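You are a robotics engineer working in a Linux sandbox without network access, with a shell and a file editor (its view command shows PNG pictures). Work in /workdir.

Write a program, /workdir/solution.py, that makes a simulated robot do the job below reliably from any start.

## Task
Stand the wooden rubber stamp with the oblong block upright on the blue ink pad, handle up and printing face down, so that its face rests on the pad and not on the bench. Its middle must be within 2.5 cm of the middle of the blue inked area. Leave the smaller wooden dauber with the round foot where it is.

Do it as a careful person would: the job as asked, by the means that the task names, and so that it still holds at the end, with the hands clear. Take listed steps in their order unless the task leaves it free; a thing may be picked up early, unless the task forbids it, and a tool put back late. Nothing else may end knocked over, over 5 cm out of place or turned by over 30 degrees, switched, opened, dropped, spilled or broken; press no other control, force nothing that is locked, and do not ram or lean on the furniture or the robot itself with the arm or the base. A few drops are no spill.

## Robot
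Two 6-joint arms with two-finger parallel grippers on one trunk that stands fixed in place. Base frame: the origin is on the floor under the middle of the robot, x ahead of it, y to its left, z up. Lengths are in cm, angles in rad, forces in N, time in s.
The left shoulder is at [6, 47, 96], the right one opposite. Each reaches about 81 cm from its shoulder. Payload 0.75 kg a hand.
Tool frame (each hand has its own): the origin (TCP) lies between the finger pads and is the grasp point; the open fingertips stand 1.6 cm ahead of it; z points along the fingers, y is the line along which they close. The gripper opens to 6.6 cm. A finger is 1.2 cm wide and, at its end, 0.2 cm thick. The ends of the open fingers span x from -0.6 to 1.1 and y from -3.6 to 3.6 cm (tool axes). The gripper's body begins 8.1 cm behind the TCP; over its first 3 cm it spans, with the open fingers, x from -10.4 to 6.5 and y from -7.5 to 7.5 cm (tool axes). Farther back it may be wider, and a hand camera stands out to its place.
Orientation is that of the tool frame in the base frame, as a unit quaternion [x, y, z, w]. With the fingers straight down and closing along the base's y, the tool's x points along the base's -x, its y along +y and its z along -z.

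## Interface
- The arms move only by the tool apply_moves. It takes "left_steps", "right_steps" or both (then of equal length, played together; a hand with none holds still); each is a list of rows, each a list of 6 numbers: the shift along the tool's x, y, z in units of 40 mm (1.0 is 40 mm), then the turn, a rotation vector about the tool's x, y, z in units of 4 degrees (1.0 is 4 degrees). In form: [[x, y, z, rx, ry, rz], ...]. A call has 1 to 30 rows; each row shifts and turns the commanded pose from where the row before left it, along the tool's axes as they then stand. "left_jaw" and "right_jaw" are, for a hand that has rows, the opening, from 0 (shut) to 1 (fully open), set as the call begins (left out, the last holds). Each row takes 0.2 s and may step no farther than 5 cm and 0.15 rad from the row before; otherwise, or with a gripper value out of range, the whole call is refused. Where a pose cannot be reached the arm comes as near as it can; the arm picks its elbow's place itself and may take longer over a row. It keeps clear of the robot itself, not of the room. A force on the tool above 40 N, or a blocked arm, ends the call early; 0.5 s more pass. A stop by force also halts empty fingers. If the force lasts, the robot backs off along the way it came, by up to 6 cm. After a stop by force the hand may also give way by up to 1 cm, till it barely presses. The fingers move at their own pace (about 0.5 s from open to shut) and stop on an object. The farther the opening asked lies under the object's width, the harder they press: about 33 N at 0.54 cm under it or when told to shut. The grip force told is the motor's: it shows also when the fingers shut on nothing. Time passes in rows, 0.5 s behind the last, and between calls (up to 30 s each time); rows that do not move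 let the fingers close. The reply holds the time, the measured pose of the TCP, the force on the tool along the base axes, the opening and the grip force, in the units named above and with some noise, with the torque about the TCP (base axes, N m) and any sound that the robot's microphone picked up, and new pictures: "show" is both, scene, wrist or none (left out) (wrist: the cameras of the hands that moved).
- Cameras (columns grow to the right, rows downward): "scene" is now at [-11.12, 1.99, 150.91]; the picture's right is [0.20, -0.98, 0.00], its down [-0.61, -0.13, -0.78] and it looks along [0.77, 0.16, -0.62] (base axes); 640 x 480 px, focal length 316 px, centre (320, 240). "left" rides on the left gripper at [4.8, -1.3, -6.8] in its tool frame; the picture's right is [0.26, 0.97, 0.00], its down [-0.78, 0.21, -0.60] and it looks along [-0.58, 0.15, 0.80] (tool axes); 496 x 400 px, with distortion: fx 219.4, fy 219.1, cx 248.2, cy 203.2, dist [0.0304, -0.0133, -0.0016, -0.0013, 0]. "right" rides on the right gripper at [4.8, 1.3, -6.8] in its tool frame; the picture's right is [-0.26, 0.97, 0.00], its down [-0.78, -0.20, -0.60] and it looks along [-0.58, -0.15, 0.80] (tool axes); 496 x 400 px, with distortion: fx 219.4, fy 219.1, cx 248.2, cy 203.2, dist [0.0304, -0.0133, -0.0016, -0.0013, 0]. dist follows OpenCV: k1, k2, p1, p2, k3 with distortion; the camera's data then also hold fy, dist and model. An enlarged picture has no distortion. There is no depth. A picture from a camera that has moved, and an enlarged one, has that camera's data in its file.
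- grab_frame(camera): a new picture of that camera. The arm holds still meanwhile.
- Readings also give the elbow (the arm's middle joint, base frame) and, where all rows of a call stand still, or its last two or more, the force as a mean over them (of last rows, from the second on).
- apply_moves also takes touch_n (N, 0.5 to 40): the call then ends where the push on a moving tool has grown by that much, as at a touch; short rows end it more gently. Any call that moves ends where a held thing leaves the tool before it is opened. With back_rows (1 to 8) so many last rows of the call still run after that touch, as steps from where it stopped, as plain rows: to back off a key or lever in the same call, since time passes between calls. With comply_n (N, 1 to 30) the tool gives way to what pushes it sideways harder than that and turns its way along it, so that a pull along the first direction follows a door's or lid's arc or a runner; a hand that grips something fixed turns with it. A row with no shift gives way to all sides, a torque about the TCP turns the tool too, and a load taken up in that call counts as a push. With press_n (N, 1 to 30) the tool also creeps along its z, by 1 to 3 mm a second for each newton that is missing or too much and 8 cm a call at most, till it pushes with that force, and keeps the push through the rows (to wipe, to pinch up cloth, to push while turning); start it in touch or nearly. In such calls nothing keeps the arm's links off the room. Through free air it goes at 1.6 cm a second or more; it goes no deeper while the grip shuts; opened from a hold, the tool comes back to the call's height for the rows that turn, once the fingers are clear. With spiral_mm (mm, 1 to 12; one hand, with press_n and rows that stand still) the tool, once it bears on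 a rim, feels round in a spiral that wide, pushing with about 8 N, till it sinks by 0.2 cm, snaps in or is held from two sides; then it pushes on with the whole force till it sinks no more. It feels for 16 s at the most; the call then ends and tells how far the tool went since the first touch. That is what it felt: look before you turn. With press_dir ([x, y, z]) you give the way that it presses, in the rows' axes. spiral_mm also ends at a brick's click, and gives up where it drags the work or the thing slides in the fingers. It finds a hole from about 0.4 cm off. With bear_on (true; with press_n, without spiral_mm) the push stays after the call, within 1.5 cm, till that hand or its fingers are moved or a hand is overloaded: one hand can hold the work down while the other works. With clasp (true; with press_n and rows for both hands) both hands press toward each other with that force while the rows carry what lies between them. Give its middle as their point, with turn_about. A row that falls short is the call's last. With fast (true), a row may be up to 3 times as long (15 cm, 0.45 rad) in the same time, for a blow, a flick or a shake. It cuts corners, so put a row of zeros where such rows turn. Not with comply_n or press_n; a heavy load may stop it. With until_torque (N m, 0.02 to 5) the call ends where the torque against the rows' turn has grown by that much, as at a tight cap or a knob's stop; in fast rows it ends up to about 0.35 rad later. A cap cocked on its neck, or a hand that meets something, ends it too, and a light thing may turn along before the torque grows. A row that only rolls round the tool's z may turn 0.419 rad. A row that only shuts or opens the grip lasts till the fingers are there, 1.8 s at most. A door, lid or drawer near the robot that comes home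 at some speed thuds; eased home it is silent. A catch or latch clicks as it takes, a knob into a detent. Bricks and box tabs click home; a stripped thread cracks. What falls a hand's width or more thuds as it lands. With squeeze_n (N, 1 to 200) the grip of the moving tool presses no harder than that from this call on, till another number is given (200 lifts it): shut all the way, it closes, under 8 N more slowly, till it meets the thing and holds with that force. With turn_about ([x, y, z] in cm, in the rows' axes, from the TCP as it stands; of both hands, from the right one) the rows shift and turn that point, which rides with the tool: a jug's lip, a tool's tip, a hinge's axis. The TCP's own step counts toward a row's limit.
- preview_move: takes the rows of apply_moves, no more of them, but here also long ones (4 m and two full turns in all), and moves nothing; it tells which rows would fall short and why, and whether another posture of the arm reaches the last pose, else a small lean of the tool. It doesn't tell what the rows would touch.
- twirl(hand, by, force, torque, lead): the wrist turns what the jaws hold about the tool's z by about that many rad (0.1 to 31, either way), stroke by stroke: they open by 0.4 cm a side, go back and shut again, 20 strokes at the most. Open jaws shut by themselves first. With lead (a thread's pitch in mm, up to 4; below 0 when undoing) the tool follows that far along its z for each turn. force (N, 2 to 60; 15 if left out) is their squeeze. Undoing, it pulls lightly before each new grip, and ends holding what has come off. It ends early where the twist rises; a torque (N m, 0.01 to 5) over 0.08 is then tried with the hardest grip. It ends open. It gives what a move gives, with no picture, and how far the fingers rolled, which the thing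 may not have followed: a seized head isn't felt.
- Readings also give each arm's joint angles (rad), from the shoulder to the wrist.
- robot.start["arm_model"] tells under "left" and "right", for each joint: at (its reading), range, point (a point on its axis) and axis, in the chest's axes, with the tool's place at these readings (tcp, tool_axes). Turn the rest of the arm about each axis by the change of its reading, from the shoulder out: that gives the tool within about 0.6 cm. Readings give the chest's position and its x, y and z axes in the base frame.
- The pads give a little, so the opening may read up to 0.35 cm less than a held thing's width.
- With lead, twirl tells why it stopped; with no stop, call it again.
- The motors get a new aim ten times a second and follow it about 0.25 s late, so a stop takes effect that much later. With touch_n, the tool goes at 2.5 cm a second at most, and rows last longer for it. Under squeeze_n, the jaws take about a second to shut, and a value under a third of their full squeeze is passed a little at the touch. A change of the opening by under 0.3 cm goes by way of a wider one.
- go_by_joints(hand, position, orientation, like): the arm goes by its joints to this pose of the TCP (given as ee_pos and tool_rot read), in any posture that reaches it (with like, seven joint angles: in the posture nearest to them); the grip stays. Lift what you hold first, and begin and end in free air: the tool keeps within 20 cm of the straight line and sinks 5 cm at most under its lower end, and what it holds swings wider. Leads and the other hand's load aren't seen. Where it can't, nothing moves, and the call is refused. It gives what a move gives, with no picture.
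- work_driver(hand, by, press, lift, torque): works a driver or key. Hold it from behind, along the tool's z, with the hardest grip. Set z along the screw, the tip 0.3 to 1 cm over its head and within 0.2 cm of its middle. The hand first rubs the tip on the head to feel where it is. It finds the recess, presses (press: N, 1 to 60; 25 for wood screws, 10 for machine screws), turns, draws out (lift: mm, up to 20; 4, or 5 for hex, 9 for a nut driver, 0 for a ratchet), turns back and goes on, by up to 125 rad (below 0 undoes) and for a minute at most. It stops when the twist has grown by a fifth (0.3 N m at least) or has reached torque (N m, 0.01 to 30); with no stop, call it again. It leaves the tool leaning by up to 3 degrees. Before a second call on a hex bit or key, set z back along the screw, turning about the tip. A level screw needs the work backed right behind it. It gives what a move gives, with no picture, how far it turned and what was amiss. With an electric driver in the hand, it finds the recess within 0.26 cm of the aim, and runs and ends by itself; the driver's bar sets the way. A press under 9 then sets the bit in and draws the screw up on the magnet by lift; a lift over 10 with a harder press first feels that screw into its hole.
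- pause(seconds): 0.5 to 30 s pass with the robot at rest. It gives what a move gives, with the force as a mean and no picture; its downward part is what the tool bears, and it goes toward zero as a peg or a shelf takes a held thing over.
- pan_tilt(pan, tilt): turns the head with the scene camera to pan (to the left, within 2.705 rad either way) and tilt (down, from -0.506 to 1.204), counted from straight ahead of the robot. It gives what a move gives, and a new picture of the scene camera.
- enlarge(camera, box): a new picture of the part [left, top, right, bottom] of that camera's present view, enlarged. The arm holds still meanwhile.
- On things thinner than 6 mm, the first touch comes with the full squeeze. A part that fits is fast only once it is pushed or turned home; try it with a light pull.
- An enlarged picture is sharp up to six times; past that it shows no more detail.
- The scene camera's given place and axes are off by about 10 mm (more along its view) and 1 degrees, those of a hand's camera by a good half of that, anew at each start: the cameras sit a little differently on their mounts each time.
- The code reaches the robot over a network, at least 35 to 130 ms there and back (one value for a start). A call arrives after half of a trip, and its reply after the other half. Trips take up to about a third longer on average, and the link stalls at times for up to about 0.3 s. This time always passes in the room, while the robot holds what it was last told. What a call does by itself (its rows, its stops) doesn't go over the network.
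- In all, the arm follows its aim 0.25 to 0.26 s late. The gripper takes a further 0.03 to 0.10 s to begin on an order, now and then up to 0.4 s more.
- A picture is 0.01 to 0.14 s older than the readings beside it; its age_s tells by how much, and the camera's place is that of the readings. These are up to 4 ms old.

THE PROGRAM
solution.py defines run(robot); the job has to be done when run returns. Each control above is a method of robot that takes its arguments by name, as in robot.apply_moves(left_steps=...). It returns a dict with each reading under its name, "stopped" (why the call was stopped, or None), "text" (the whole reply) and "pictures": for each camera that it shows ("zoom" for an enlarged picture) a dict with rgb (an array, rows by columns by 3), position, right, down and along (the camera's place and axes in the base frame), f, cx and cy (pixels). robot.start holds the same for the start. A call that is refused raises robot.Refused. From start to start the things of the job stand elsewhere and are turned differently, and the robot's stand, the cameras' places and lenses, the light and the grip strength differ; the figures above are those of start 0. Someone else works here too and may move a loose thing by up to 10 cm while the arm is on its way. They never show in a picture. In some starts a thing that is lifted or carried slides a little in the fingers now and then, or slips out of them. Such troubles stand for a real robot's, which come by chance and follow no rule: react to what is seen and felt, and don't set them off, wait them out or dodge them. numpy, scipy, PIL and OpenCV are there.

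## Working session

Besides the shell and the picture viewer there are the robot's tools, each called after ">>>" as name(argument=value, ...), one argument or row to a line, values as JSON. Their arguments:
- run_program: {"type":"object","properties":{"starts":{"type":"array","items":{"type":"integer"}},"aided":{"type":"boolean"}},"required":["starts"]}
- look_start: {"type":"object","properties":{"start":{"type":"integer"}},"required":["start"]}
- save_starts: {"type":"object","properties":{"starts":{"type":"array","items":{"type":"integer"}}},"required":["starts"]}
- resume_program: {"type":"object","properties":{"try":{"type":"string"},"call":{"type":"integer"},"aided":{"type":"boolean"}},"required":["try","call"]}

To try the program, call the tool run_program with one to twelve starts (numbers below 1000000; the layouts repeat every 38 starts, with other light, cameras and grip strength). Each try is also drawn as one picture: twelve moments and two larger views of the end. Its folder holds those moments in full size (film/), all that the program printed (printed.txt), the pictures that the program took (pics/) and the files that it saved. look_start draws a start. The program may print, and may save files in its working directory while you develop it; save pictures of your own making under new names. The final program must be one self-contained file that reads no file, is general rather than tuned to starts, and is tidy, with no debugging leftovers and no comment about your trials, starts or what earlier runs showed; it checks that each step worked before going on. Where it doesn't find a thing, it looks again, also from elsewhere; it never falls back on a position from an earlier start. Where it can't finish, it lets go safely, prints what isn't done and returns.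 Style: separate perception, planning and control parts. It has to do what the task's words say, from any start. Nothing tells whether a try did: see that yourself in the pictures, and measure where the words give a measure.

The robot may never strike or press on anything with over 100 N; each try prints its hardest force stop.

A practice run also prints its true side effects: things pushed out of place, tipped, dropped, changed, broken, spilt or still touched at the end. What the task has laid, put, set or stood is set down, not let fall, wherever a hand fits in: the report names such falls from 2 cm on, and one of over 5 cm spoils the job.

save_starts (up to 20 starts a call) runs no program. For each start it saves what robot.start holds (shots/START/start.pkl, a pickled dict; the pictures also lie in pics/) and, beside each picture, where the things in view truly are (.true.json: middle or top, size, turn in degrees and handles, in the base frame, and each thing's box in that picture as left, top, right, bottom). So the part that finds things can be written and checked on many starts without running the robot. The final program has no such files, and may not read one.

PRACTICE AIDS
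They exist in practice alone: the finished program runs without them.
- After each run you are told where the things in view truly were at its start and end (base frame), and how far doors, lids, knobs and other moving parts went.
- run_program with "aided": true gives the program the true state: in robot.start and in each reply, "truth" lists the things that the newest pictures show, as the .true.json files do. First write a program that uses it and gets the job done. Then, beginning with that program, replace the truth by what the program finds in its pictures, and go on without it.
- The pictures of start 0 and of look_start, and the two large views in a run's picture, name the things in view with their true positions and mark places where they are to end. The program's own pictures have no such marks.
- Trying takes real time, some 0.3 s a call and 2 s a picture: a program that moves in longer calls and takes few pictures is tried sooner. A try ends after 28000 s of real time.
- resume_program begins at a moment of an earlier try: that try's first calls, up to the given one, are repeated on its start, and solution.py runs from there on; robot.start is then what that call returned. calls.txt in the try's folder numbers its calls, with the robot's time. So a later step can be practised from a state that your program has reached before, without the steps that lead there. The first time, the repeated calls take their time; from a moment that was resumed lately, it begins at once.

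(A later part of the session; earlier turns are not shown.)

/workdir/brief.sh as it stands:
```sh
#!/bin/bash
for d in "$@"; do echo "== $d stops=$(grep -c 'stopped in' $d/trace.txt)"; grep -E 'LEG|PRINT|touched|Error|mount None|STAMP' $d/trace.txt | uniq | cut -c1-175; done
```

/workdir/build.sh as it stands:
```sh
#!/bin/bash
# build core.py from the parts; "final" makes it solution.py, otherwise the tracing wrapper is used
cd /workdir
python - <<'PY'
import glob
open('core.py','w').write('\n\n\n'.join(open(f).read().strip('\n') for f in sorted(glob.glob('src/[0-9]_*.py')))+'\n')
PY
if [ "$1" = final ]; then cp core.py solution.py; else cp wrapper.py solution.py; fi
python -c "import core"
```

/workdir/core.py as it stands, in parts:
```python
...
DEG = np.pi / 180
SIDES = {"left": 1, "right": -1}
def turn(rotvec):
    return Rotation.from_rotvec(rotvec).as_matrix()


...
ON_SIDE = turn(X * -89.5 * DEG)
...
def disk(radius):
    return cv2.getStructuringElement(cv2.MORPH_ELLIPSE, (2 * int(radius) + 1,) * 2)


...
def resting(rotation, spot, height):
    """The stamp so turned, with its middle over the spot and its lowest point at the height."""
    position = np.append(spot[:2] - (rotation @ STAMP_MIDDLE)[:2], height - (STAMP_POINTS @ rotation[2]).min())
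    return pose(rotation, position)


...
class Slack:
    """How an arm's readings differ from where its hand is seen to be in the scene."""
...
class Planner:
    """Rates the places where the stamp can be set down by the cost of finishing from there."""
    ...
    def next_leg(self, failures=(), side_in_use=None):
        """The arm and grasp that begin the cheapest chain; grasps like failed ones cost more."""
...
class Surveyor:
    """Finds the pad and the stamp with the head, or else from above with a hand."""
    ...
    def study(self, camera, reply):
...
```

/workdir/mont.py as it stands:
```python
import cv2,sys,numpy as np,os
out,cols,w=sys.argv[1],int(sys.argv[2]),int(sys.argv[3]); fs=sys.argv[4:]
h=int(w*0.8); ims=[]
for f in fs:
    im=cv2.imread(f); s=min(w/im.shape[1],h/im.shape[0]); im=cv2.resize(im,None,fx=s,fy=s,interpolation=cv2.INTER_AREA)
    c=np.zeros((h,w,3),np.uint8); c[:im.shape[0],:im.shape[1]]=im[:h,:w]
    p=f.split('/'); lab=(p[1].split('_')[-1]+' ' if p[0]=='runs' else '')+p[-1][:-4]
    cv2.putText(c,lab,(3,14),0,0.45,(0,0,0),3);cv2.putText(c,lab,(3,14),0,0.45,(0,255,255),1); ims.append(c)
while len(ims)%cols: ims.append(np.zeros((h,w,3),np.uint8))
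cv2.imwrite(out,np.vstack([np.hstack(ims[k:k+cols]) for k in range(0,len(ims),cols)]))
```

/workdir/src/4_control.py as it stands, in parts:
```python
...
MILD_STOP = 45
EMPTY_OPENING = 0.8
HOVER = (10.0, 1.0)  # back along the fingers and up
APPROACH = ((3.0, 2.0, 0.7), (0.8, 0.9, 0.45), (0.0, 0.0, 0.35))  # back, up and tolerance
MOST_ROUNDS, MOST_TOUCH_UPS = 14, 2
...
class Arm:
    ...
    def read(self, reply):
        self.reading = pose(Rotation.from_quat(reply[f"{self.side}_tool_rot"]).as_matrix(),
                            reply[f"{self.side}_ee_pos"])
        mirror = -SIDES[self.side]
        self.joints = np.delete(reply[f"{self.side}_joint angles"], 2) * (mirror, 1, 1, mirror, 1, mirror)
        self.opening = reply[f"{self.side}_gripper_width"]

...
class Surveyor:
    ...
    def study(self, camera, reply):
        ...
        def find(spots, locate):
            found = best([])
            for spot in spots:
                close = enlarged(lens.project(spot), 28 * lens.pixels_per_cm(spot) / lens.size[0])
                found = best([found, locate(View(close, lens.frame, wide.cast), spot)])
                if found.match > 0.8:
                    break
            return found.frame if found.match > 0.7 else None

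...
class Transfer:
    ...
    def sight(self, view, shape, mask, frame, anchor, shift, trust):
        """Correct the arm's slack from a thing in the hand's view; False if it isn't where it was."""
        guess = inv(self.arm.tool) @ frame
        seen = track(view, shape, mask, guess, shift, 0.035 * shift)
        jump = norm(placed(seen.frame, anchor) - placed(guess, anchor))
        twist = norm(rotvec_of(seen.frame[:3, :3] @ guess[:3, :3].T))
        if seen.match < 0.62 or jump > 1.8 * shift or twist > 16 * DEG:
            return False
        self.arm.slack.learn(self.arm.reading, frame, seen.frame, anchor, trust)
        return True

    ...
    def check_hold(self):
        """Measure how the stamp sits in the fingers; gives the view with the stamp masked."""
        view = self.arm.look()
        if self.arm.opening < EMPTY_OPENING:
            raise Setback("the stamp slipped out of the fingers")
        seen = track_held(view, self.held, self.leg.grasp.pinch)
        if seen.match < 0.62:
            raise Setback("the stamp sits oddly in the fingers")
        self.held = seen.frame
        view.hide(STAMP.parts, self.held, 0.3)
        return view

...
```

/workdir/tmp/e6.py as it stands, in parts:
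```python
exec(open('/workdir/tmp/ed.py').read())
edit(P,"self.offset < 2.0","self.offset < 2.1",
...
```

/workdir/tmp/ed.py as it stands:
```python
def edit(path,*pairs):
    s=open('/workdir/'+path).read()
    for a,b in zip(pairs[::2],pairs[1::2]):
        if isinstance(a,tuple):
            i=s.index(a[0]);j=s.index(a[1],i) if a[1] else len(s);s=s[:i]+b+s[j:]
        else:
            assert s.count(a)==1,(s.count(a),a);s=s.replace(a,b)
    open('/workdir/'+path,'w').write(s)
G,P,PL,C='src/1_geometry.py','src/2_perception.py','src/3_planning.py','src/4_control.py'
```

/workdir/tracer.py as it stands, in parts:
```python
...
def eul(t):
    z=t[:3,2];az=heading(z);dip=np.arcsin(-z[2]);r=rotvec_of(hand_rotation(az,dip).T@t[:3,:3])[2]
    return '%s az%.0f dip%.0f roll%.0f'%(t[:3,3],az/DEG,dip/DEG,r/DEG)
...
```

View /workdir/runs/012_start13/film.png

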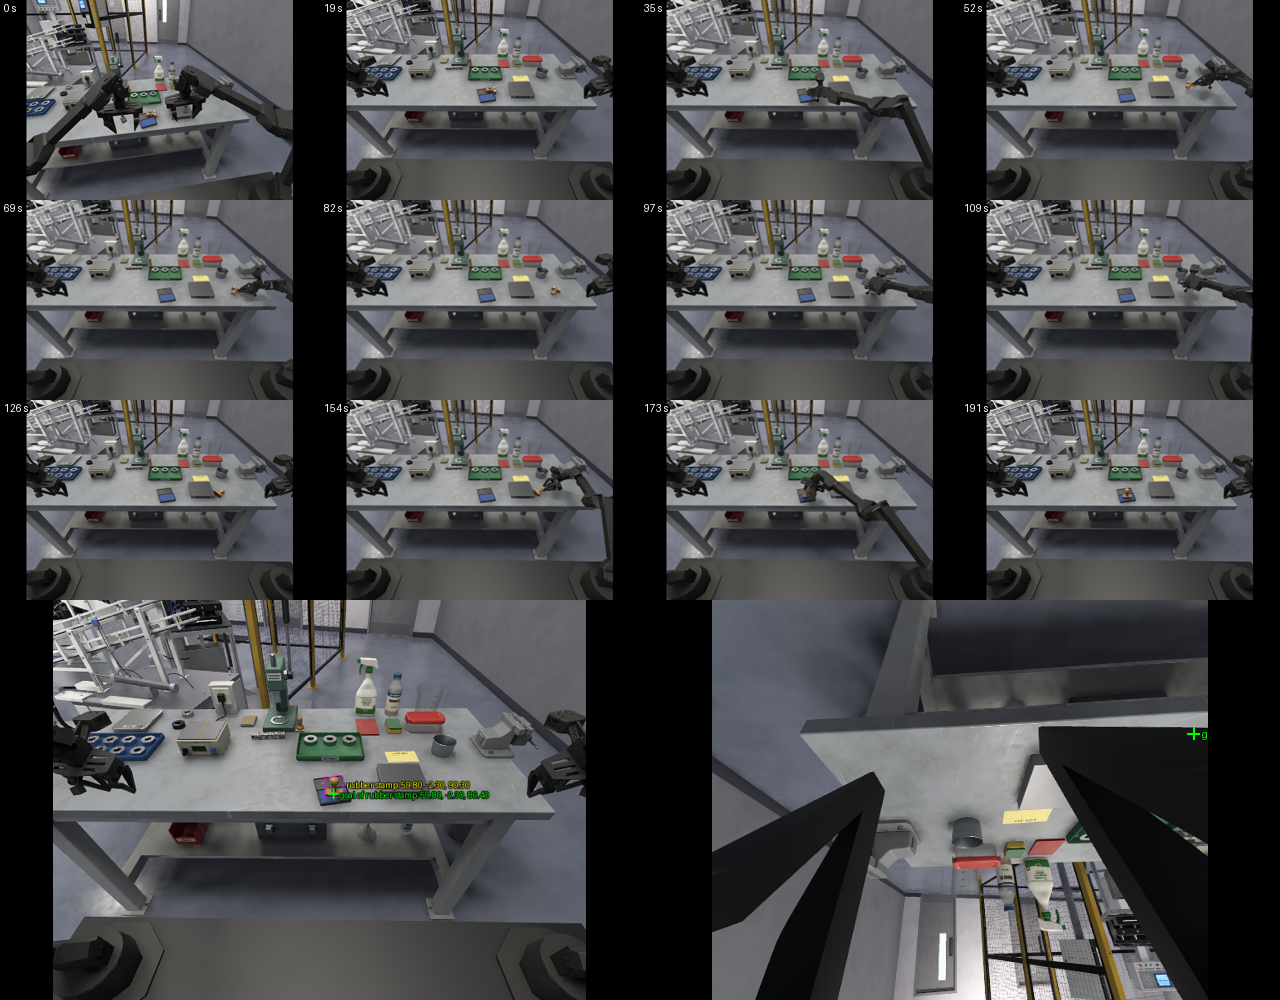

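```bash
cd /workdir && python - <<'E'
exec(open('/workdir/tmp/ed.py').read())
edit(C,"found.match > 0.7 else None","found.match > LEAST_MATCH else None",
"if seen.match < 0.62 or jump","if seen.match < LEAST_MATCH or jump",
"if seen.match < 0.62:","if seen.match < LEAST_MATCH:",
"EMPTY_OPENING = 0.8\n","EMPTY_OPENING = 0.8\nLEAST_MATCH = 0.62\n")
E
./build.sh
```

```text
(no output)
```

>>> run_program(
  starts=[6,20,21,22,23,25,26,28,29,30,31,32],
  aided=true,
)

```text
start 6: the program ran to its end; ended at 108 s after 74 calls; force stops 0; side effects: none; picture: runs/013_start6/film.png
truly, at the start (base frame, cm): rubber stamp middle [57.0, 14.1, 86.6], turned 0.0 degrees; ink pad top [63.4, 26.2, 86.4], turned 9.0 degrees; ink pad middle [62.8, 29.8, 85.8], turned 9.0 degrees
truly, at the end (base frame, cm): rubber stamp middle [63.5, 26.8, 90.3], turned -158.0 degrees; ink pad top [63.4, 26.2, 86.4], turned 9.0 degrees; ink pad middle [62.8, 29.8, 85.8], turned 9.0 degrees
truly, parts that move: pulse button slides from 0 (shut) to 4 (open) mm: -0 at the start, -0 to -0 on the way, -0 at the end
Starting over: the stamp is not where it was.
Done: the stamp stands on the pad, 1.0 cm from the middle of the ink.

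start 20: the program ran to its end; ended at 81 s after 56 calls; force stops 0; side effects: none; picture: runs/013_start20/film.png
truly, at the start (base frame, cm): rubber stamp middle [59.3, 14.1, 86.6], turned 0.0 degrees; ink pad top [65.5, 24.4, 86.4], turned 28.0 degrees; surface plate middle [60.3, -6.0, 86.5], turned -90.0 degrees
truly, at the end (base frame, cm): rubber stamp middle [65.5, 25.0, 90.3], turned -143.0 degrees; ink pad top [65.5, 24.4, 86.4], turned 28.0 degrees; ink pad middle [63.8, 27.6, 85.8], turned 28.0 degrees
Done: the stamp stands on the pad, 0.8 cm from the middle of the ink.

start 21: the program ran to its end; ended at 168 s after 117 calls; force stops 1, the hardest at 40 N; side effects: none; picture: runs/013_start21/film.png
truly, at the start (base frame, cm): rubber stamp middle [68.0, -4.4, 87.1], turned -5.0 degrees; ink pad top [59.0, -4.7, 86.4], turned -62.0 degrees
truly, at the end (base frame, cm): rubber stamp middle [58.3, -3.9, 90.3], turned -61.0 degrees; ink pad top [58.6, -4.0, 86.4], turned -51.0 degrees
truly, parts that move: vice jaw slides from 0 (shut) to 80 (open) mm: -0 at the start, -0 to -0 on the way, -0 at the end; vice screw bar turns from 0 (shut) to 200 (open) degrees: -0 at the start, -0 to -0 on the way, -0 at the end
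Done: the stamp stands on the pad, 0.1 cm from the middle of the ink.

start 22: the program ran to its end; ended at 89 s after 57 calls; force stops 0; side effects: none; picture: runs/013_start22/film.png
truly, at the start (base frame, cm): rubber stamp middle [58.8, -5.4, 86.8], turned 9.0 degrees; ink pad top [53.5, 3.2, 86.4], turned -159.0 degrees; ink pad middle [54.8, -0.2, 85.8], turned -159.0 degrees; surface plate middle [59.8, -26.0, 86.5], turned -90.0 degrees
truly, at the end (base frame, cm): rubber stamp middle [53.3, 3.6, 90.3], turned -146.0 degrees; ink pad top [53.5, 3.2, 86.4], turned -159.0 degrees; surface plate middle [59.8, -26.0, 86.5], turned -90.0 degrees
Done: the stamp stands on the pad, 0.5 cm from the middle of the ink.

start 23: the program ran to its end; ended at 90 s after 57 calls; force stops 0; side effects: none; picture: runs/013_start23/film.png
truly, at the start (base frame, cm): rubber stamp middle [55.6, -5.9, 86.6], turned 0.0 degrees; ink pad top [52.1, 9.4, 86.4], turned -115.0 degrees; ink pad middle [55.4, 7.8, 85.8], turned -115.0 degrees; surface plate middle [56.6, -26.0, 86.5], turned -90.0 degrees
truly, at the end (base frame, cm): rubber stamp middle [52.4, 10.1, 90.3], turned -131.0 degrees; ink pad top [52.1, 9.4, 86.4], turned -116.0 degrees; surface plate middle [56.6, -26.0, 86.5], turned -90.0 degrees
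Done: the stamp stands on the pad, 0.9 cm from the middle of the ink.

start 25: the program ran to its end; ended at 85 s after 63 calls; force stops 0; side effects: none; picture: runs/013_start25/film.png
truly, at the start (base frame, cm): rubber stamp middle [56.2, -7.6, 87.2], turned 58.0 degrees; ink pad top [55.2, -0.6, 86.4], turned 166.0 degrees; ink pad middle [54.4, -4.1, 85.8], turned 166.0 degrees; surface plate middle [58.9, -26.0, 86.5], turned -90.0 degrees
truly, at the end (base frame, cm): rubber stamp middle [54.9, 0.1, 90.3], turned -176.0 degrees; ink pad top [55.0, -0.4, 86.4], turned 167.0 degrees; surface plate middle [58.9, -26.0, 86.5], turned -90.0 degrees
Done: the stamp stands on the pad, 0.7 cm from the middle of the ink.

start 26: the program ran to its end; ended at 89 s after 59 calls; force stops 1, the hardest at 40 N; side effects: none; picture: runs/013_start26/film.png
truly, at the start (base frame, cm): rubber stamp middle [57.4, -0.9, 87.4], turned 12.0 degrees; ink pad top [53.0, 2.6, 86.4], turned -26.0 degrees; ink pad middle [54.6, 5.9, 85.8], turned -26.0 degrees; surface plate middle [58.5, -21.0, 86.5], turned -90.0 degrees
truly, at the end (base frame, cm): rubber stamp middle [52.9, 2.5, 90.3], turned -120.0 degrees; ink pad top [53.0, 2.6, 86.4], turned -26.0 degrees; surface plate middle [58.5, -21.0, 86.5], turned -90.0 degrees
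Done: the stamp stands on the pad, 0.1 cm from the middle of the ink.

start 28: the program ran to its end; ended at 84 s after 54 calls; force stops 0; side effects: none; picture: runs/013_start28/film.png
truly, at the start (base frame, cm): rubber stamp middle [62.1, -4.7, 86.9], turned 7.0 degrees; ink pad top [57.6, 3.8, 86.4], turned -174.0 degrees; ink pad middle [58.0, 0.2, 85.8], turned -174.0 degrees; surface plate middle [63.0, -26.7, 86.5], turned -90.0 degrees
truly, at the end (base frame, cm): rubber stamp middle [57.2, 3.9, 90.3], turned -87.0 degrees; ink pad top [57.6, 3.8, 86.4], turned -174.0 degrees; surface plate middle [63.0, -26.7, 86.5], turned -90.0 degrees
truly, parts that move: pulse button slides from 0 (shut) to 4 (open) mm: -0 at the start, -0 to -0 on the way, -0 at the end
Done: the stamp stands on the pad, 0.3 cm from the middle of the ink.

start 29: the program ran to its end; ended at 189 s after 123 calls; force stops 0; side effects: none; picture: runs/013_start29/film.png
truly, at the start (base frame, cm): rubber stamp middle [59.3, -6.0, 86.6], turned 0.0 degrees; ink pad top [53.4, 4.3, 86.4], turned 4.0 degrees; ink pad middle [53.1, 7.9, 85.8], turned 4.0 degrees; surface plate middle [60.3, -26.0, 86.5], turned -90.0 degrees
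truly, at the end (base frame, cm): rubber stamp middle [54.1, 3.9, 90.3], turned -10.0 degrees; ink pad top [53.4, 4.3, 86.4], turned 4.0 degrees; surface plate middle [60.3, -26.0, 86.5], turned -90.0 degrees
truly, parts that move: vice jaw slides from 0 (shut) to 80 (open) mm: -0 at the start, -0 to -0 on the way, -0 at the end; vice screw bar turns from 0 (shut) to 200 (open) degrees: -0 at the start, -0 to -0 on the way, -0 at the end
Starting over: the stamp is not where it was.
Done: the stamp stands on the pad, 1.1 cm from the middle of the ink.

start 30: the program ran to its end; ended at 87 s after 62 calls; force stops 0; side effects: none; picture: runs/013_start30/film.png
truly, at the start (base frame, cm): rubber stamp middle [57.2, -6.0, 86.6], turned 0.0 degrees; ink pad top [58.9, 14.3, 86.4], turned 145.0 degrees; surface plate middle [58.2, -26.0, 86.5], turned -90.0 degrees; ink pad middle [56.8, 11.3, 85.8], turned 145.0 degrees
truly, at the end (base frame, cm): rubber stamp middle [58.6, 13.2, 90.3], turned -15.0 degrees; ink pad top [58.9, 14.3, 86.4], turned 145.0 degrees; surface plate middle [58.2, -26.0, 86.5], turned -90.0 degrees
Done: the stamp stands on the pad, 1.0 cm from the middle of the ink.

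start 31: the program ran to its end; ended at 80 s after 54 calls; force stops 1, the hardest at 40 N; side effects: none; picture: runs/013_start31/film.png
truly, at the start (base frame, cm): rubber stamp middle [62.0, -3.8, 86.6], turned 0.0 degrees; ink pad top [68.7, 14.1, 86.4], turned 156.0 degrees
truly, at the end (base frame, cm): rubber stamp middle [68.7, 14.3, 90.3], turned -70.0 degrees; ink pad top [68.7, 14.1, 86.4], turned 156.0 degrees; surface plate middle [63.0, -23.8, 86.5], turned -90.0 degrees
truly, parts that move: press ram slides from 0 (shut) to 45 (open) mm: -0 at the start, -0 to -0 on the way, -0 at the end
Done: the stamp stands on the pad, 0.3 cm from the middle of the ink.

start 32: the program ran to its end; ended at 97 s after 59 calls; force stops 0; side effects: none; picture: runs/013_start32/film.png
truly, at the start (base frame, cm): rubber stamp middle [59.1, -2.1, 86.6], turned -15.0 degrees; ink pad top [56.4, 6.3, 86.4], turned 8.0 degrees; ink pad middle [55.9, 9.8, 85.8], turned 8.0 degrees; surface plate middle [59.9, -16.0, 86.5], turned -90.0 degrees
truly, at the end (base frame, cm): rubber stamp middle [56.5, 6.5, 90.3], turned -150.0 degrees; ink pad top [56.4, 6.3, 86.4], turned 8.0 degrees
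Done: the stamp stands on the pad, 0.6 cm from the middle of the ink.
```

```bash
cd /workdir && ./brief.sh runs/013_start{21,29} | cut -c1-160; for s in 6 29; do echo "-- $s"; grep -B5 'PRINT Starting' runs/013_start$s/trace.txt | grep -v 'err \[' | cut -c1-140; done; echo -- 21;  grep -v 'err \[\|slack' runs/013_start21/trace.txt | sed -n '14,$p' | grep -B3 'TRUE pad' | cut -c1-150
```

```text
== runs/013_start21 stops=1
  STAMP match 0.911 mid [64.78 -2.76 88.7 ] yaw -2 tilt 91 roll -16
  LEG left knob cost 4.5 (grasp 2.5) open 5.2 [64.55  0.02 89.24] az-57 dip32 roll-0 -> PAD [55.15 -2.75 94.53] az-39 dip43 roll128 [0.2s]
  LEG right block cost 11.7 (grasp 5.3) open 4.2 [62.16 -6.13 91.13] az46 dip45 roll12 -> relay [ 62.15 -42.9   89.64] az75 dip32 roll0 [0.2s]
  LEG right block cost 11.5 (grasp 5.3) open 4.2 [62.16 -6.13 91.13] az46 dip45 roll12 -> relay [ 58.07 -43.32  89.64] az60 dip32 roll0 [0.2s]
    touched at 0.77
  STAMP match 0.938 mid [ 57.64 -39.75  88.25] yaw 55 tilt 90 roll -0
  LEG right knob cost 0.3 (grasp 0.1) open 5.2 [ 55.6  -38.35  88.78] az-35 dip50 roll0 -> PAD [54.81 -2.68 94.41] az49 dip41 roll-180 [0.2s]
  LEG right knob cost 0.2 (grasp 0.1) open 5.2 [ 55.57 -38.33  88.76] az-35 dip46 roll-0 -> PAD [54.82 -2.67 94.44] az49 dip45 roll-180 [0.2s]
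    touched at -0.44
  STAMP match 0.906 mid [55.21 -2.37 91.91] yaw 120 tilt 0 roll -0
PRINT Done: the stamp stands on the pad, 0.1 cm from the middle of the ink.
== runs/013_start29 stops=0
  STAMP match 0.893 mid [60.   -4.43 84.62] yaw -0 tilt 90 roll -0
  LEG left knob cost 3.7 (grasp 1.5) open 5.2 [59.81 -1.71 85.33] az-65 dip42 roll0 -> PAD [53.95  6.6  91.02] az-91 dip43 roll145 [0.5s]
  LEG right block cost 6.2 (grasp 0.2) open 4.2 [57.27 -7.5  85.14] az-0 dip42 roll-0 -> relay [ 61.3  -48.9   85.14] az60 dip42 roll-0 [0.6s]
  LEG right block cost 5.2 (grasp 0.2) open 4.2 [57.27 -7.5  85.14] az-0 dip42 roll-0 -> relay [ 61.3  -48.9   85.14] az60 dip42 roll-0 [0.6s]
    touched at 0.18
  STAMP match 0.929 mid [ 60.78 -46.26  84.62] yaw 55 tilt 90 roll -0
  LEG right knob cost 0.8 (grasp 0.1) open 5.2 [ 58.83 -44.91  85.17] az-30 dip60 roll0 -> PAD [53.91  5.39 90.68] az72 dip30 roll174 [0.4s]
  LEG right knob cost 0.8 (grasp 0.1) open 5.2 [ 58.83 -44.91  85.17] az-30 dip60 roll0 -> PAD [53.96  5.38 90.68] az77 dip30 roll174 [0.4s]
PRINT Starting over: the stamp is not where it was.
  STAMP match 0.939 mid [ 53.45 -47.4   84.63] yaw 57 tilt 90 roll 0
  LEG right knob cost 0.7 (grasp 0.1) open 5.2 [ 51.45 -46.12  85.18] az-28 dip60 roll0 -> PAD [53.95  5.38 90.69] az77 dip30 roll174 [0.7s]
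  LEG right knob cost 0.8 (grasp 0.1) open 5.2 [ 51.45 -46.12  85.18] az-28 dip60 roll0 -> PAD [53.95  5.38 90.69] az77 dip30 roll174 [0.7s]
    touched at 0.30
  STAMP match 0.926 mid [55.    5.48 88.35] yaw -10 tilt 0 roll 0
PRINT Done: the stamp stands on the pad, 1.1 cm from the middle of the ink.
-- 6
      #18 t27.1 l rows4 p[57.24, 21.89, 95.26] F[-18   5   0] w5.20/0 
      #19 t29.7 l rows10 p[57.3, 18.08, 91.83] F[4 0 5] w5.20/0 
      TRUE stamp [64.6, 10.3, 86.6] 2.0 89 84.9
    track#20 stamp match 0.952 at [-0.55  8.1   7.44] jump [-2.4   8.21  2.3 ] twist [-0.76 -2.15 -2.4 ]
PRINT Starting over: the stamp is not where it was.
-- 29
      #64 t107.9 r rows4 p[55.22, -43.46, 97.51] F[-12  -3  -1] w5.20/0 
      #65 t111.3 r rows14 p[57.21, -45.99, 90.55] F[-17  -2   1] w5.20/0 
      TRUE stamp [52.9, -48.9, 86.6] 57.0 89 84.9
    track#66 stamp match 0.975 at [ 5.68 -4.9   1.31] jump [ 4.51 -4.77 -3.95] twist [-0.98  2.28 -1.91]
PRINT Starting over: the stamp is not where it was.
-- 21
  -- take
      #34 t54.7 r rows4 p[65.96, -7.44, 88.96] F[-3 -2  3] w1.58/33 
      TRUE stamp [66.5, -2.3, 88.2] 38.0 81 86.0
      TRUE pad [58.6, -4.0, 86.4] -51.0
```

>>> run_program(
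  starts=[33,35,36,37,38,39,40,42,49,52,62,65],
  aided=true,
)

```text
start 33: the program ran to its end; ended at 141 s after 92 calls; force stops 0; side effects: none; picture: runs/014_start33/film.png
truly, at the start (base frame, cm): rubber stamp middle [55.5, 12.3, 87.1], turned 29.0 degrees; ink pad top [61.6, 17.2, 86.4], turned 127.0 degrees; ink pad middle [58.7, 15.0, 85.8], turned 127.0 degrees
truly, at the end (base frame, cm): rubber stamp middle [60.8, 16.7, 90.3], turned 124.0 degrees; ink pad top [61.5, 17.1, 86.4], turned 127.0 degrees
Done: the stamp stands on the pad, 0.5 cm from the middle of the ink.

start 35: the program ran to its end; ended at 134 s after 95 calls; force stops 0; side effects: none; picture: runs/014_start35/film.png
truly, at the start (base frame, cm): rubber stamp middle [57.9, -6.0, 86.6], turned 0.0 degrees; ink pad top [60.6, 18.1, 86.4], turned -155.0 degrees; ink pad middle [62.1, 14.8, 85.8], turned -155.0 degrees; surface plate middle [58.9, -26.0, 86.5], turned -90.0 degrees
truly, at the end (base frame, cm): rubber stamp middle [60.5, 18.1, 90.3], turned 25.0 degrees; ink pad top [60.6, 18.1, 86.4], turned -155.0 degrees; surface plate middle [58.9, -26.0, 86.5], turned -90.0 degrees
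truly, parts that move: pulse button slides from 0 (shut) to 4 (open) mm: -0 at the start, -0 to -0 on the way, -0 at the end; demagnetizer switch turns from 0 (shut) to 60 (open) degrees: 0 at the start, 0 to 0 on the way, 0 at the end
Done: the stamp stands on the pad, 0.3 cm from the middle of the ink.

start 36: the program ran to its end; ended at 39 s after 27 calls; force stops 0; side effects: none; picture: runs/014_start36/film.png
truly, at the start (base frame, cm): rubber stamp middle [62.0, 7.3, 86.6], turned 0.0 degrees; ink pad top [60.3, 18.3, 86.4], turned 81.0 degrees; ink pad middle [56.7, 18.9, 85.8], turned 81.0 degrees
truly, at the end (base frame, cm): rubber stamp middle [71.2, 3.8, 86.6], turned 3.0 degrees; ink pad top [60.3, 18.3, 86.4], turned 81.0 degrees
Starting over: the stamp is not where it was.
Not done: the stamp could not be stood on the middle of the ink pad.

start 37: the program ran to its end; ended at 185 s after 122 calls; force stops 0; side effects: none; picture: runs/014_start37/film.png
truly, at the start (base frame, cm): rubber stamp middle [67.0, -3.3, 86.6], turned 0.0 degrees; ink pad top [66.2, 18.3, 86.4], turned 153.0 degrees; ink pad middle [64.6, 15.1, 85.8], turned 153.0 degrees
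truly, at the end (base frame, cm): rubber stamp middle [66.0, 18.6, 90.3], turned -54.0 degrees; ink pad top [66.2, 18.3, 86.4], turned 153.0 degrees
truly, parts that move: pulse button slides from 0 (shut) to 4 (open) mm: -0 at the start, -0 to -0 on the way, -0 at the end
Starting over: the stamp is not where it was.
Done: the stamp stands on the pad, 0.4 cm from the middle of the ink.

start 38: the program ran to its end; ended at 112 s after 75 calls; force stops 0; side effects: none; picture: runs/014_start38/film.png
truly, at the start (base frame, cm): rubber stamp middle [62.0, 10.8, 86.6], turned 0.0 degrees; ink pad top [56.4, 34.5, 86.4], turned -143.0 degrees; ink pad middle [58.6, 31.6, 85.8], turned -143.0 degrees
truly, at the end (base frame, cm): rubber stamp middle [55.9, 34.4, 90.3], turned -144.0 degrees; ink pad top [56.4, 34.5, 86.4], turned -143.0 degrees; ink pad middle [58.6, 31.6, 85.8], turned -143.0 degrees
truly, parts that move: pulse button slides from 0 (shut) to 4 (open) mm: -0 at the start, -0 to -0 on the way, -0 at the end
Starting over: the stamp is not where it was.
Done: the stamp stands on the pad, 0.2 cm from the middle of the ink.

start 39: the program ran to its end; ended at 91 s after 56 calls; force stops 0; side effects: none; picture: runs/014_start39/film.png
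truly, at the start (base frame, cm): rubber stamp middle [58.6, -2.4, 88.0], turned 63.0 degrees; ink pad top [59.0, -3.5, 86.4], turned 95.0 degrees; ink pad middle [55.4, -3.8, 85.8], turned 95.0 degrees; surface plate middle [63.0, -22.2, 86.5], turned -90.0 degrees
truly, at the end (base frame, cm): rubber stamp middle [58.5, -3.2, 90.3], turned -62.0 degrees; ink pad top [59.0, -3.5, 86.4], turned 95.0 degrees; surface plate middle [63.0, -22.2, 86.5], turned -90.0 degrees
Done: the stamp stands on the pad, 0.4 cm from the middle of the ink.

start 40: the program ran to its end; ended at 95 s after 60 calls; force stops 0; side effects: none; picture: runs/014_start40/film.png
truly, at the start (base frame, cm): rubber stamp middle [54.3, 11.6, 87.1], turned -8.0 degrees; ink pad top [62.4, 12.0, 86.4], turned 66.0 degrees; surface plate middle [56.4, -6.0, 86.5], turned -90.0 degrees; ink pad middle [59.2, 13.5, 85.8], turned 66.0 degrees
truly, at the end (base frame, cm): rubber stamp middle [62.0, 11.8, 90.3], turned -122.0 degrees; ink pad top [62.0, 12.1, 86.4], turned 66.0 degrees
truly, parts that move: vice jaw slides from 0 (shut) to 80 (open) mm: -0 at the start, -0 to -0 on the way, -0 at the end; vice screw bar turns from 0 (shut) to 200 (open) degrees: -0 at the start, -0 to -0 on the way, -0 at the end
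Done: the stamp stands on the pad, 0.3 cm from the middle of the ink.

start 42: the program ran to its end; ended at 165 s after 99 calls; force stops 0; side effects: none; picture: runs/014_start42/film.png
truly, at the start (base frame, cm): rubber stamp middle [62.0, -7.2, 86.6], turned 0.0 degrees; ink pad top [58.3, 15.6, 86.4], turned -147.0 degrees; ink pad middle [60.3, 12.6, 85.8], turned -147.0 degrees
truly, at the end (base frame, cm): rubber stamp middle [57.9, 15.5, 90.3], turned -144.0 degrees; ink pad top [58.3, 15.6, 86.4], turned -147.0 degrees; surface plate middle [63.0, -27.2, 86.5], turned -90.0 degrees
truly, parts that move: demagnetizer switch turns from 0 (shut) to 60 (open) degrees: 0 at the start, 0 to 0 on the way, 0 at the end
Done: the stamp stands on the pad, 0.1 cm from the middle of the ink.

start 49: the program ran to its end; ended at 141 s after 96 calls; force stops 0; side effects: none; picture: runs/014_start49/film.png
truly, at the start (base frame, cm): rubber stamp middle [64.6, -5.9, 86.6], turned 0.0 degrees; ink pad top [65.0, 11.6, 86.4], turned -71.0 degrees
truly, at the end (base frame, cm): rubber stamp middle [64.9, 12.2, 90.3], turned -89.0 degrees; ink pad top [65.0, 11.6, 86.4], turned -71.0 degrees; surface plate middle [65.6, -26.0, 86.5], turned -90.0 degrees
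Done: the stamp stands on the pad, 0.5 cm from the middle of the ink.

start 52: the program ran to its end; ended at 141 s after 102 calls; force stops 3, the hardest at 40 N; side effects: none; picture: runs/014_start52/film.png
truly, at the start (base frame, cm): rubber stamp middle [56.6, -4.5, 87.6], turned -1.0 degrees; ink pad top [56.8, -2.0, 86.4], turned -12.0 degrees; surface plate middle [57.6, -26.0, 86.5], turned -90.0 degrees; ink pad middle [57.6, 1.5, 85.8], turned -12.0 degrees
truly, at the end (base frame, cm): rubber stamp middle [56.6, -0.4, 90.3], turned -172.0 degrees; ink pad top [57.4, -1.2, 86.4], turned -4.0 degrees; surface plate middle [57.6, -26.0, 86.5], turned -90.0 degrees
Done: the stamp stands on the pad, 1.0 cm from the middle of the ink.

start 62: the program ran to its end; ended at 74 s after 50 calls; force stops 0; side effects: none; picture: runs/014_start62/film.png
truly, at the start (base frame, cm): rubber stamp middle [62.0, 3.1, 86.6], turned 0.0 degrees; ink pad top [70.6, 16.4, 86.4], turned 96.0 degrees
truly, at the end (base frame, cm): rubber stamp middle [70.3, 16.4, 90.3], turned -83.0 degrees; ink pad top [70.6, 16.4, 86.4], turned 96.0 degrees
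truly, parts that move: pulse button slides from 0 (shut) to 4 (open) mm: -0 at the start, -0 to -0 on the way, -0 at the end; press ram slides from 0 (shut) to 45 (open) mm: -0 at the start, -0 to -0 on the way, -0 at the end
Done: the stamp stands on the pad, 0.0 cm from the middle of the ink.

start 65: the program ran to its end; ended at 80 s after 53 calls; force stops 0; side effects: none; picture: runs/014_start65/film.png
truly, at the start (base frame, cm): rubber stamp middle [61.6, -4.9, 86.6], turned -4.0 degrees; ink pad top [63.2, 7.4, 86.4], turned 105.0 degrees
truly, at the end (base frame, cm): rubber stamp middle [63.6, 6.7, 90.3], turned -92.0 degrees; ink pad top [63.2, 7.4, 86.4], turned 105.0 degrees
Done: the stamp stands on the pad, 0.9 cm from the middle of the ink.
```

```bash
cd /workdir && grep -v 'err \[' runs/014_start36/trace.txt | sed -n '11,$p' | cut -c1-170; python tmp/u5.py runs/014_start36; python mont.py tmp/a.png 2 600 tmp/ov/s36_*.jpg tmp/ov/m36_*.png
```

```text
  pad match 0.980 [62.85 17.9  84.74] yaw 81
  STAMP match 0.906 mid [64.92  6.76 84.96] yaw 1 tilt 90 roll -0
  planner 2327 relays [1.1s]
  LEG left knob cost 2.4 (grasp 1.5) open 5.2 [64.76  9.24 85.48] az-59 dip46 roll-0 -> PAD [62.42 18.16 91.12] az-45 dip37 roll141 [0.2s]
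  -- hover
      #16 t26.2 l rows25 p[60.9, 15.29, 93.6] F[-19   9   1] w5.20/0 
      TRUE stamp [71.2, 3.8, 86.6] 3.0 89 84.9
    track#17 stamp match 0.902 at [-5.67  4.06 15.39] jump [-6.18  3.87  4.05] twist [-0.12  1.44  3.02]
PRINT Starting over: the stamp is not where it was.
  -- break_off
  -- let_go
      #18 t27.7 l rows4 p[60.92, 15.27, 93.62] F[-15   8   1] w5.20/0 
      #19 t29.3 l rows5 p[61.12, 15.14, 94.71] F[13 -5 -4] w5.20/0 
      #20 t30.6 l rows4 p[61.13, 15.1, 96.07] F[10 -4 -5] w5.20/0 
      #21 t32.8 l rows8 p[58.77, 16.58, 103.06] F[ 5 -3 -6] w5.20/0 
      #22 t37.6 l rows21 p[35.82, 48.19, 110.77] F[12  0  6] w6.61/0 
  pad match 0.979 [62.81 17.89 84.79] yaw 81
  STAMP match 0.905 mid [74.25  3.32 85.02] yaw 4 tilt 90 roll -0
  planner 2327 relays [1.1s]
  LEG none
PRINT Not done: the stamp could not be stood on the middle of the ink pad.
36_11    tilt  89/ 90 err [ 0.37 -0.14  0.02] yaw 1 match 0.91 pad 0.98 off 11.33/11.13
36_23    tilt  89/ 90 err [ 0.54 -0.08  0.03] yaw 1 match 0.91 pad 0.98 off 18.53/18.14Traceback (most recent call last):
  File "/workdir/mont.py", line 10, in <module>
    cv2.imwrite(out,np.vstack([np.hstack(ims[k:k+cols]) for k in range(0,len(ims),cols)]))
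                    ~~~~~~~~~^^^^^^^^^^^^^^^^^^^^^^^^^^^^^^^^^^^^^^^^^^^^^^^^^^^^^^^^^^^^
    return _nx.concatenate(arrs, 0, dtype=dtype, casting=casting)
           ~~~~~~~~~~~~~~~^^^^^^^^^^^^^^^^^^^^^^^^^^^^^^^^^^^^^^^
ValueError: need at least one array to concatenate
```

View /workdir/tmp/a.png

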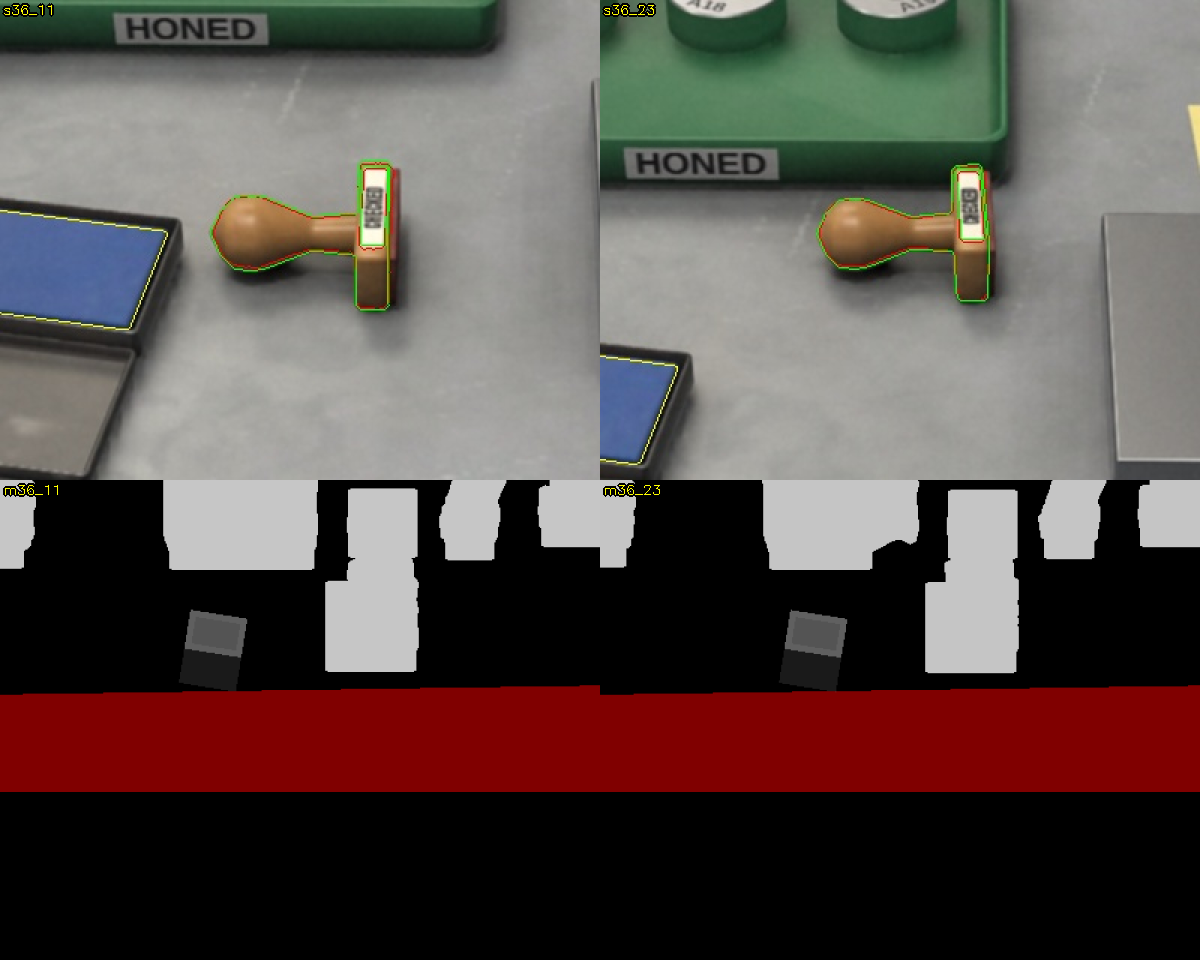

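```bash
cd /workdir && cat > tmp/moves.py <<'E'
import pickle,glob,re,numpy as np
for d in sorted(glob.glob('runs/*/trace.txt')):
    last=None;phase=''
    for l in open(d):
        if l.startswith('  -- '): phase=l.split()[1]
        m=re.search(r'TRUE stamp \[(.*)\] (\S+)',l)
        if m:
            p=np.array(eval(m[1]))
            if last is not None and phase in('hover','approach','') and np.linalg.norm(p-last)>3:
                r=lambda p:min(np.linalg.norm(p-(6,s*47,96)) for s in(1,-1))
                print(d[5:-10],phase,last,p,'d %.1f dir %.0f  reach %.1f -> %.1f'%(np.linalg.norm(p-last),np.degrees(np.arctan2(*(p-last)[1::-1])),r(last),r(p)))
            last=p
E
python tmp/moves.py; python - <<'E'
import json,numpy as np
R=[]
for s in range(38):
    t=json.load(open(f'/workdir/shots/{s}/pics/000_scene.true.json'))
    t=t if isinstance(t,list) else t.get('things')
    p=[x for x in t if x['name']=='rubber stamp'][0]['centre']
    R.append(round(min(np.linalg.norm(np.array(p)-(6,k*47,96)) for k in(1,-1)),1))
print(sorted(map(float,R)))
E
```

```text
007_start11 approach [64.6 -6.  86.6] [70.   0.6 86.6] d 8.5 dir 51  reach 72.1 -> 79.6
009_start13 approach [ 62.7 -54.   86.6] [ 64.6 -60.1  86.6] d 6.4 dir -73  reach 57.9 -> 60.8
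010_start10 approach [65.3 -5.9 86.6] [ 56.6 -10.   86.6] d 9.6 dir -155  reach 72.8 -> 63.4
010_start18 approach [69.1 -1.  86.6] [61.6 -2.4 86.6] d 7.6 dir -169  reach 78.7 -> 71.9
010_start9 approach [62.   2.3 86.6] [55.3 -2.5 86.6] d 8.2 dir -144  reach 72.3 -> 67.1
012_start12 approach [ 58.2 -11.   86.6] [66.4 -5.2 86.6] d 10.0 dir 35  reach 64.1 -> 74.1
012_start16 approach [ 58.2 -52.8  86.6] [ 63.3 -46.7  86.6] d 8.0 dir 50  reach 53.4 -> 58.1
012_start7 hover [59.8 10.5 86.6] [66.1 10.4 86.6] d 6.3 dir -1  reach 65.7 -> 71.0
012_start8 approach [62.  -5.9 86.6] [ 60.1 -12.2  86.6] d 6.6 dir -107  reach 70.1 -> 65.0
013_start29 approach [ 60.3 -47.9  86.6] [ 52.9 -48.9  86.6] d 7.5 dir -172  reach 55.1 -> 47.9
013_start6 approach [57.  14.1 86.6] [64.6 10.3 86.6] d 8.5 dir -27  reach 61.4 -> 69.8
014_start36 hover [62.   7.3 86.6] [71.2  3.8 86.6] d 9.8 dir -21  reach 69.3 -> 78.8
014_start37 approach [67.  -3.3 86.6] [69.5 -9.6 86.6] d 6.8 dir -68  reach 75.6 -> 74.3
014_start38 approach [62.  10.8 86.6] [54.4 10.2 86.6] d 7.6 dir -175  reach 67.3 -> 61.5
[60.5, 61.1, 61.4, 62.3, 62.7, 62.8, 63.3, 64.1, 64.4, 65.1, 65.7, 66.3, 66.4, 66.6, 66.8, 67.3, 67.8, 67.9, 68.2, 69.3, 69.3, 69.3, 69.4, 69.6, 70.1, 70.2, 70.4, 70.8, 71.3, 71.8, 72.1, 72.3, 72.5, 72.8, 74.6, 75.6, 75.7, 78.7]
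```

```bash
cd /workdir && cat > tmp/lib.py <<'E'
import os
os.environ['OMP_NUM_THREADS']='1'
import sys,pickle,glob,numpy as np,cv2,time
sys.path.insert(0,'/workdir')
import core
from core import *
from tracer import eul,sdesc
np.set_printoptions(precision=2,suppress=True,linewidth=200)
class Fake:
    def __init__(s,log,k):
        s.pics=[];j=k+1
        while j<len(log) and log[j][0]=='enlarge': s.pics.append(log[j]);j+=1
    def enlarge(s,camera,box):
        k=np.argmin([np.abs(np.array(p[1]['box'])-box).sum() for p in s.pics]);return s.pics[k][2]
def scenes(d):
    log=pickle.load(open(d+'/log.pkl','rb'))
    for k,(n,kw,r) in enumerate(log):
        if n=='pan_tilt':
            tr=r.get('truth') or []
            yield k,Surveyor(Fake(log,k),None).study('scene',r),next((t for t in tr if t['name']=='rubber stamp'),None),next((t for t in tr if t['name']=='ink pad' and 'top' in t),None)
E
cat > tmp/far.py <<'E'
exec(open('/workdir/tmp/lib.py').read())
k,sc,ts,tp=next(scenes('runs/014_start36'))
sl={s:Slack() for s in SIDES}
for s in sl.values(): s.shift=np.array(tp['top'])-sc.pad[:3,3];s.doubt=0.3
b=sc.bench;b.heights[:]=np.where(b.heights>b.level+2,b.level,b.heights);b.wide_heights=cv2.dilate(b.heights,disk(8))
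pl=Planner(sc,sl)
for yaw in (0,):
  for y in (-9,-6,-3,0,2,4,6,9,12):
    for dist in np.arange(83,74,-0.5):
        x=6+np.sqrt(dist**2-9.4**2-(47-abs(y))**2)
        sc.stamp=resting(turn(Z*yaw*DEG)@ON_SIDE,np.array([x,y,0])-sl['left'].shift,b.level)
        t=time.time();l=pl.next_leg()
        if l: print(yaw,y,'x %.1f dist %.1f'%(x,dist),l.side,'%.1f %.1f'%(l.cost,l.grasp.cost),l.grasp.pinch,eul(sc.stamp@l.grasp.tool),'%.1fs'%(time.time()-t));break
E
python tmp/far.py
```

```text
0 -9 x 78.6 dist 82.5 right 13.5 3.3 [-2.5  -1.    0.82] [ 77.98 -12.81  86.43] az25 dip26 roll-0 0.2s
0 -6 x 77.0 dist 82.5 right 13.4 3.3 [-2.5  -1.    0.82] [76.33 -9.81 86.43] az25 dip26 roll-0 0.2s
0 -3 x 75.2 dist 82.5 right 13.5 3.3 [-2.5  -1.    0.82] [74.51 -6.81 86.43] az25 dip26 roll-0 0.2s
0 0 x 73.1 dist 82.5 right 13.9 3.3 [-2.5  -1.    0.82] [72.51 -3.81 86.43] az25 dip26 roll-0 0.2s
0 2 x 72.1 dist 80.5 right 15.5 4.5 [-2.5  -1.    0.82] [71.51 -1.92 86.43] az35 dip26 roll-0 0.2s
0 4 x 72.2 dist 79.5 left 12.5 5.3 [0.  0.  6.2] [74.1   6.46 85.7 ] az-40 dip29 roll-0 0.2s
0 6 x 73.5 dist 79.5 left 13.2 5.3 [0.  0.  6.2] [75.35  8.46 85.7 ] az-40 dip29 roll-0 0.2s
0 9 x 75.2 dist 79.5 left 16.3 3.3 [-2.5  -1.    0.82] [74.56  5.84 86.43] az-25 dip26 roll0 0.2s
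0 12 x 76.8 dist 79.5 left 15.3 2.8 [-2.5  -1.    0.82] [76.09  8.78 86.43] az-20 dip26 roll-0 0.2s
```

```bash
cd /workdir && cat > tmp/sl.py <<'E'
import glob,re,numpy as np
np.set_printoptions(precision=1,suppress=True)
A=[];B=[]
for d in sorted(glob.glob('runs/01[1-9]*/trace.txt')):
    first={};side=None;hp=tp=None
    for l in open(d):
        m=re.search(r'#\d+ t\S+ ([lr]) rows',l)
        if m: side=m[1]
        m=re.search(r'TRUE pad \[(.*)\]',l)
        if m and tp is None: tp=np.array(eval(m[1]))
        m=re.search(r'^  pad match \S+ \[(.*)\]',l)
        if m and hp is None: hp=np.array(m[1].split(),float)
        m=re.search(r'slack \[(.*?)\] \[(.*?)\]',l)
        if m and side not in first: first[side]=np.array(m[1].split(),float);A.append(np.r_[tp-hp,first[side]-(tp-hp)])
    if len(first)==2: print(d[5:-10],tp-hp,first['l'],first['r'])
A=np.array(A);print(A.mean(0),A.std(0))
E
python tmp/sl.py
```

```text
012_start10 [ 0.3 -1.2 -1.7] [ 1.1 -2.  -2.7] [ 0.2 -2.  -2.9]
012_start18 [-0.5  1.3 -0.1] [ 0.1  1.3 -0.5] [ 0.4  0.5 -1.5]
012_start8 [-1.3 -0.4 -1. ] [-0.5 -0.4 -1. ] [-1.2 -0.8 -1.9]
013_start21 [ 3.2 -1.7 -1.5] [ 4.7 -0.7 -1.6] [ 4.2 -1.7 -3.6]
013_start29 [-0.7 -1.6  2. ] [ 0.  -2.5  0.9] [ 0.2 -2.2  1.4]
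014_start37 [ 1.2 -1.1  1.3] [ 3.2 -1.3  0.8] [ 3.3 -3.4 -0.1]
014_start42 [ 1.5 -0.4  0.5] [ 2.9 -1.5 -0.3] [ 2.  -0.9 -0.7]
014_start49 [-1.9  0.2  0.9] [-1.8 -0.8 -0.3] [-1.7  1.6  0.7]
014_start52 [-0.4  1.6 -0.2] [ 1.5  0.3 -0.3] [0.4 0.8 1.5]
[-0.3  0.   0.3  0.6 -0.7 -0.6] [1.4 1.3 1.3 0.6 0.7 0.7]
```

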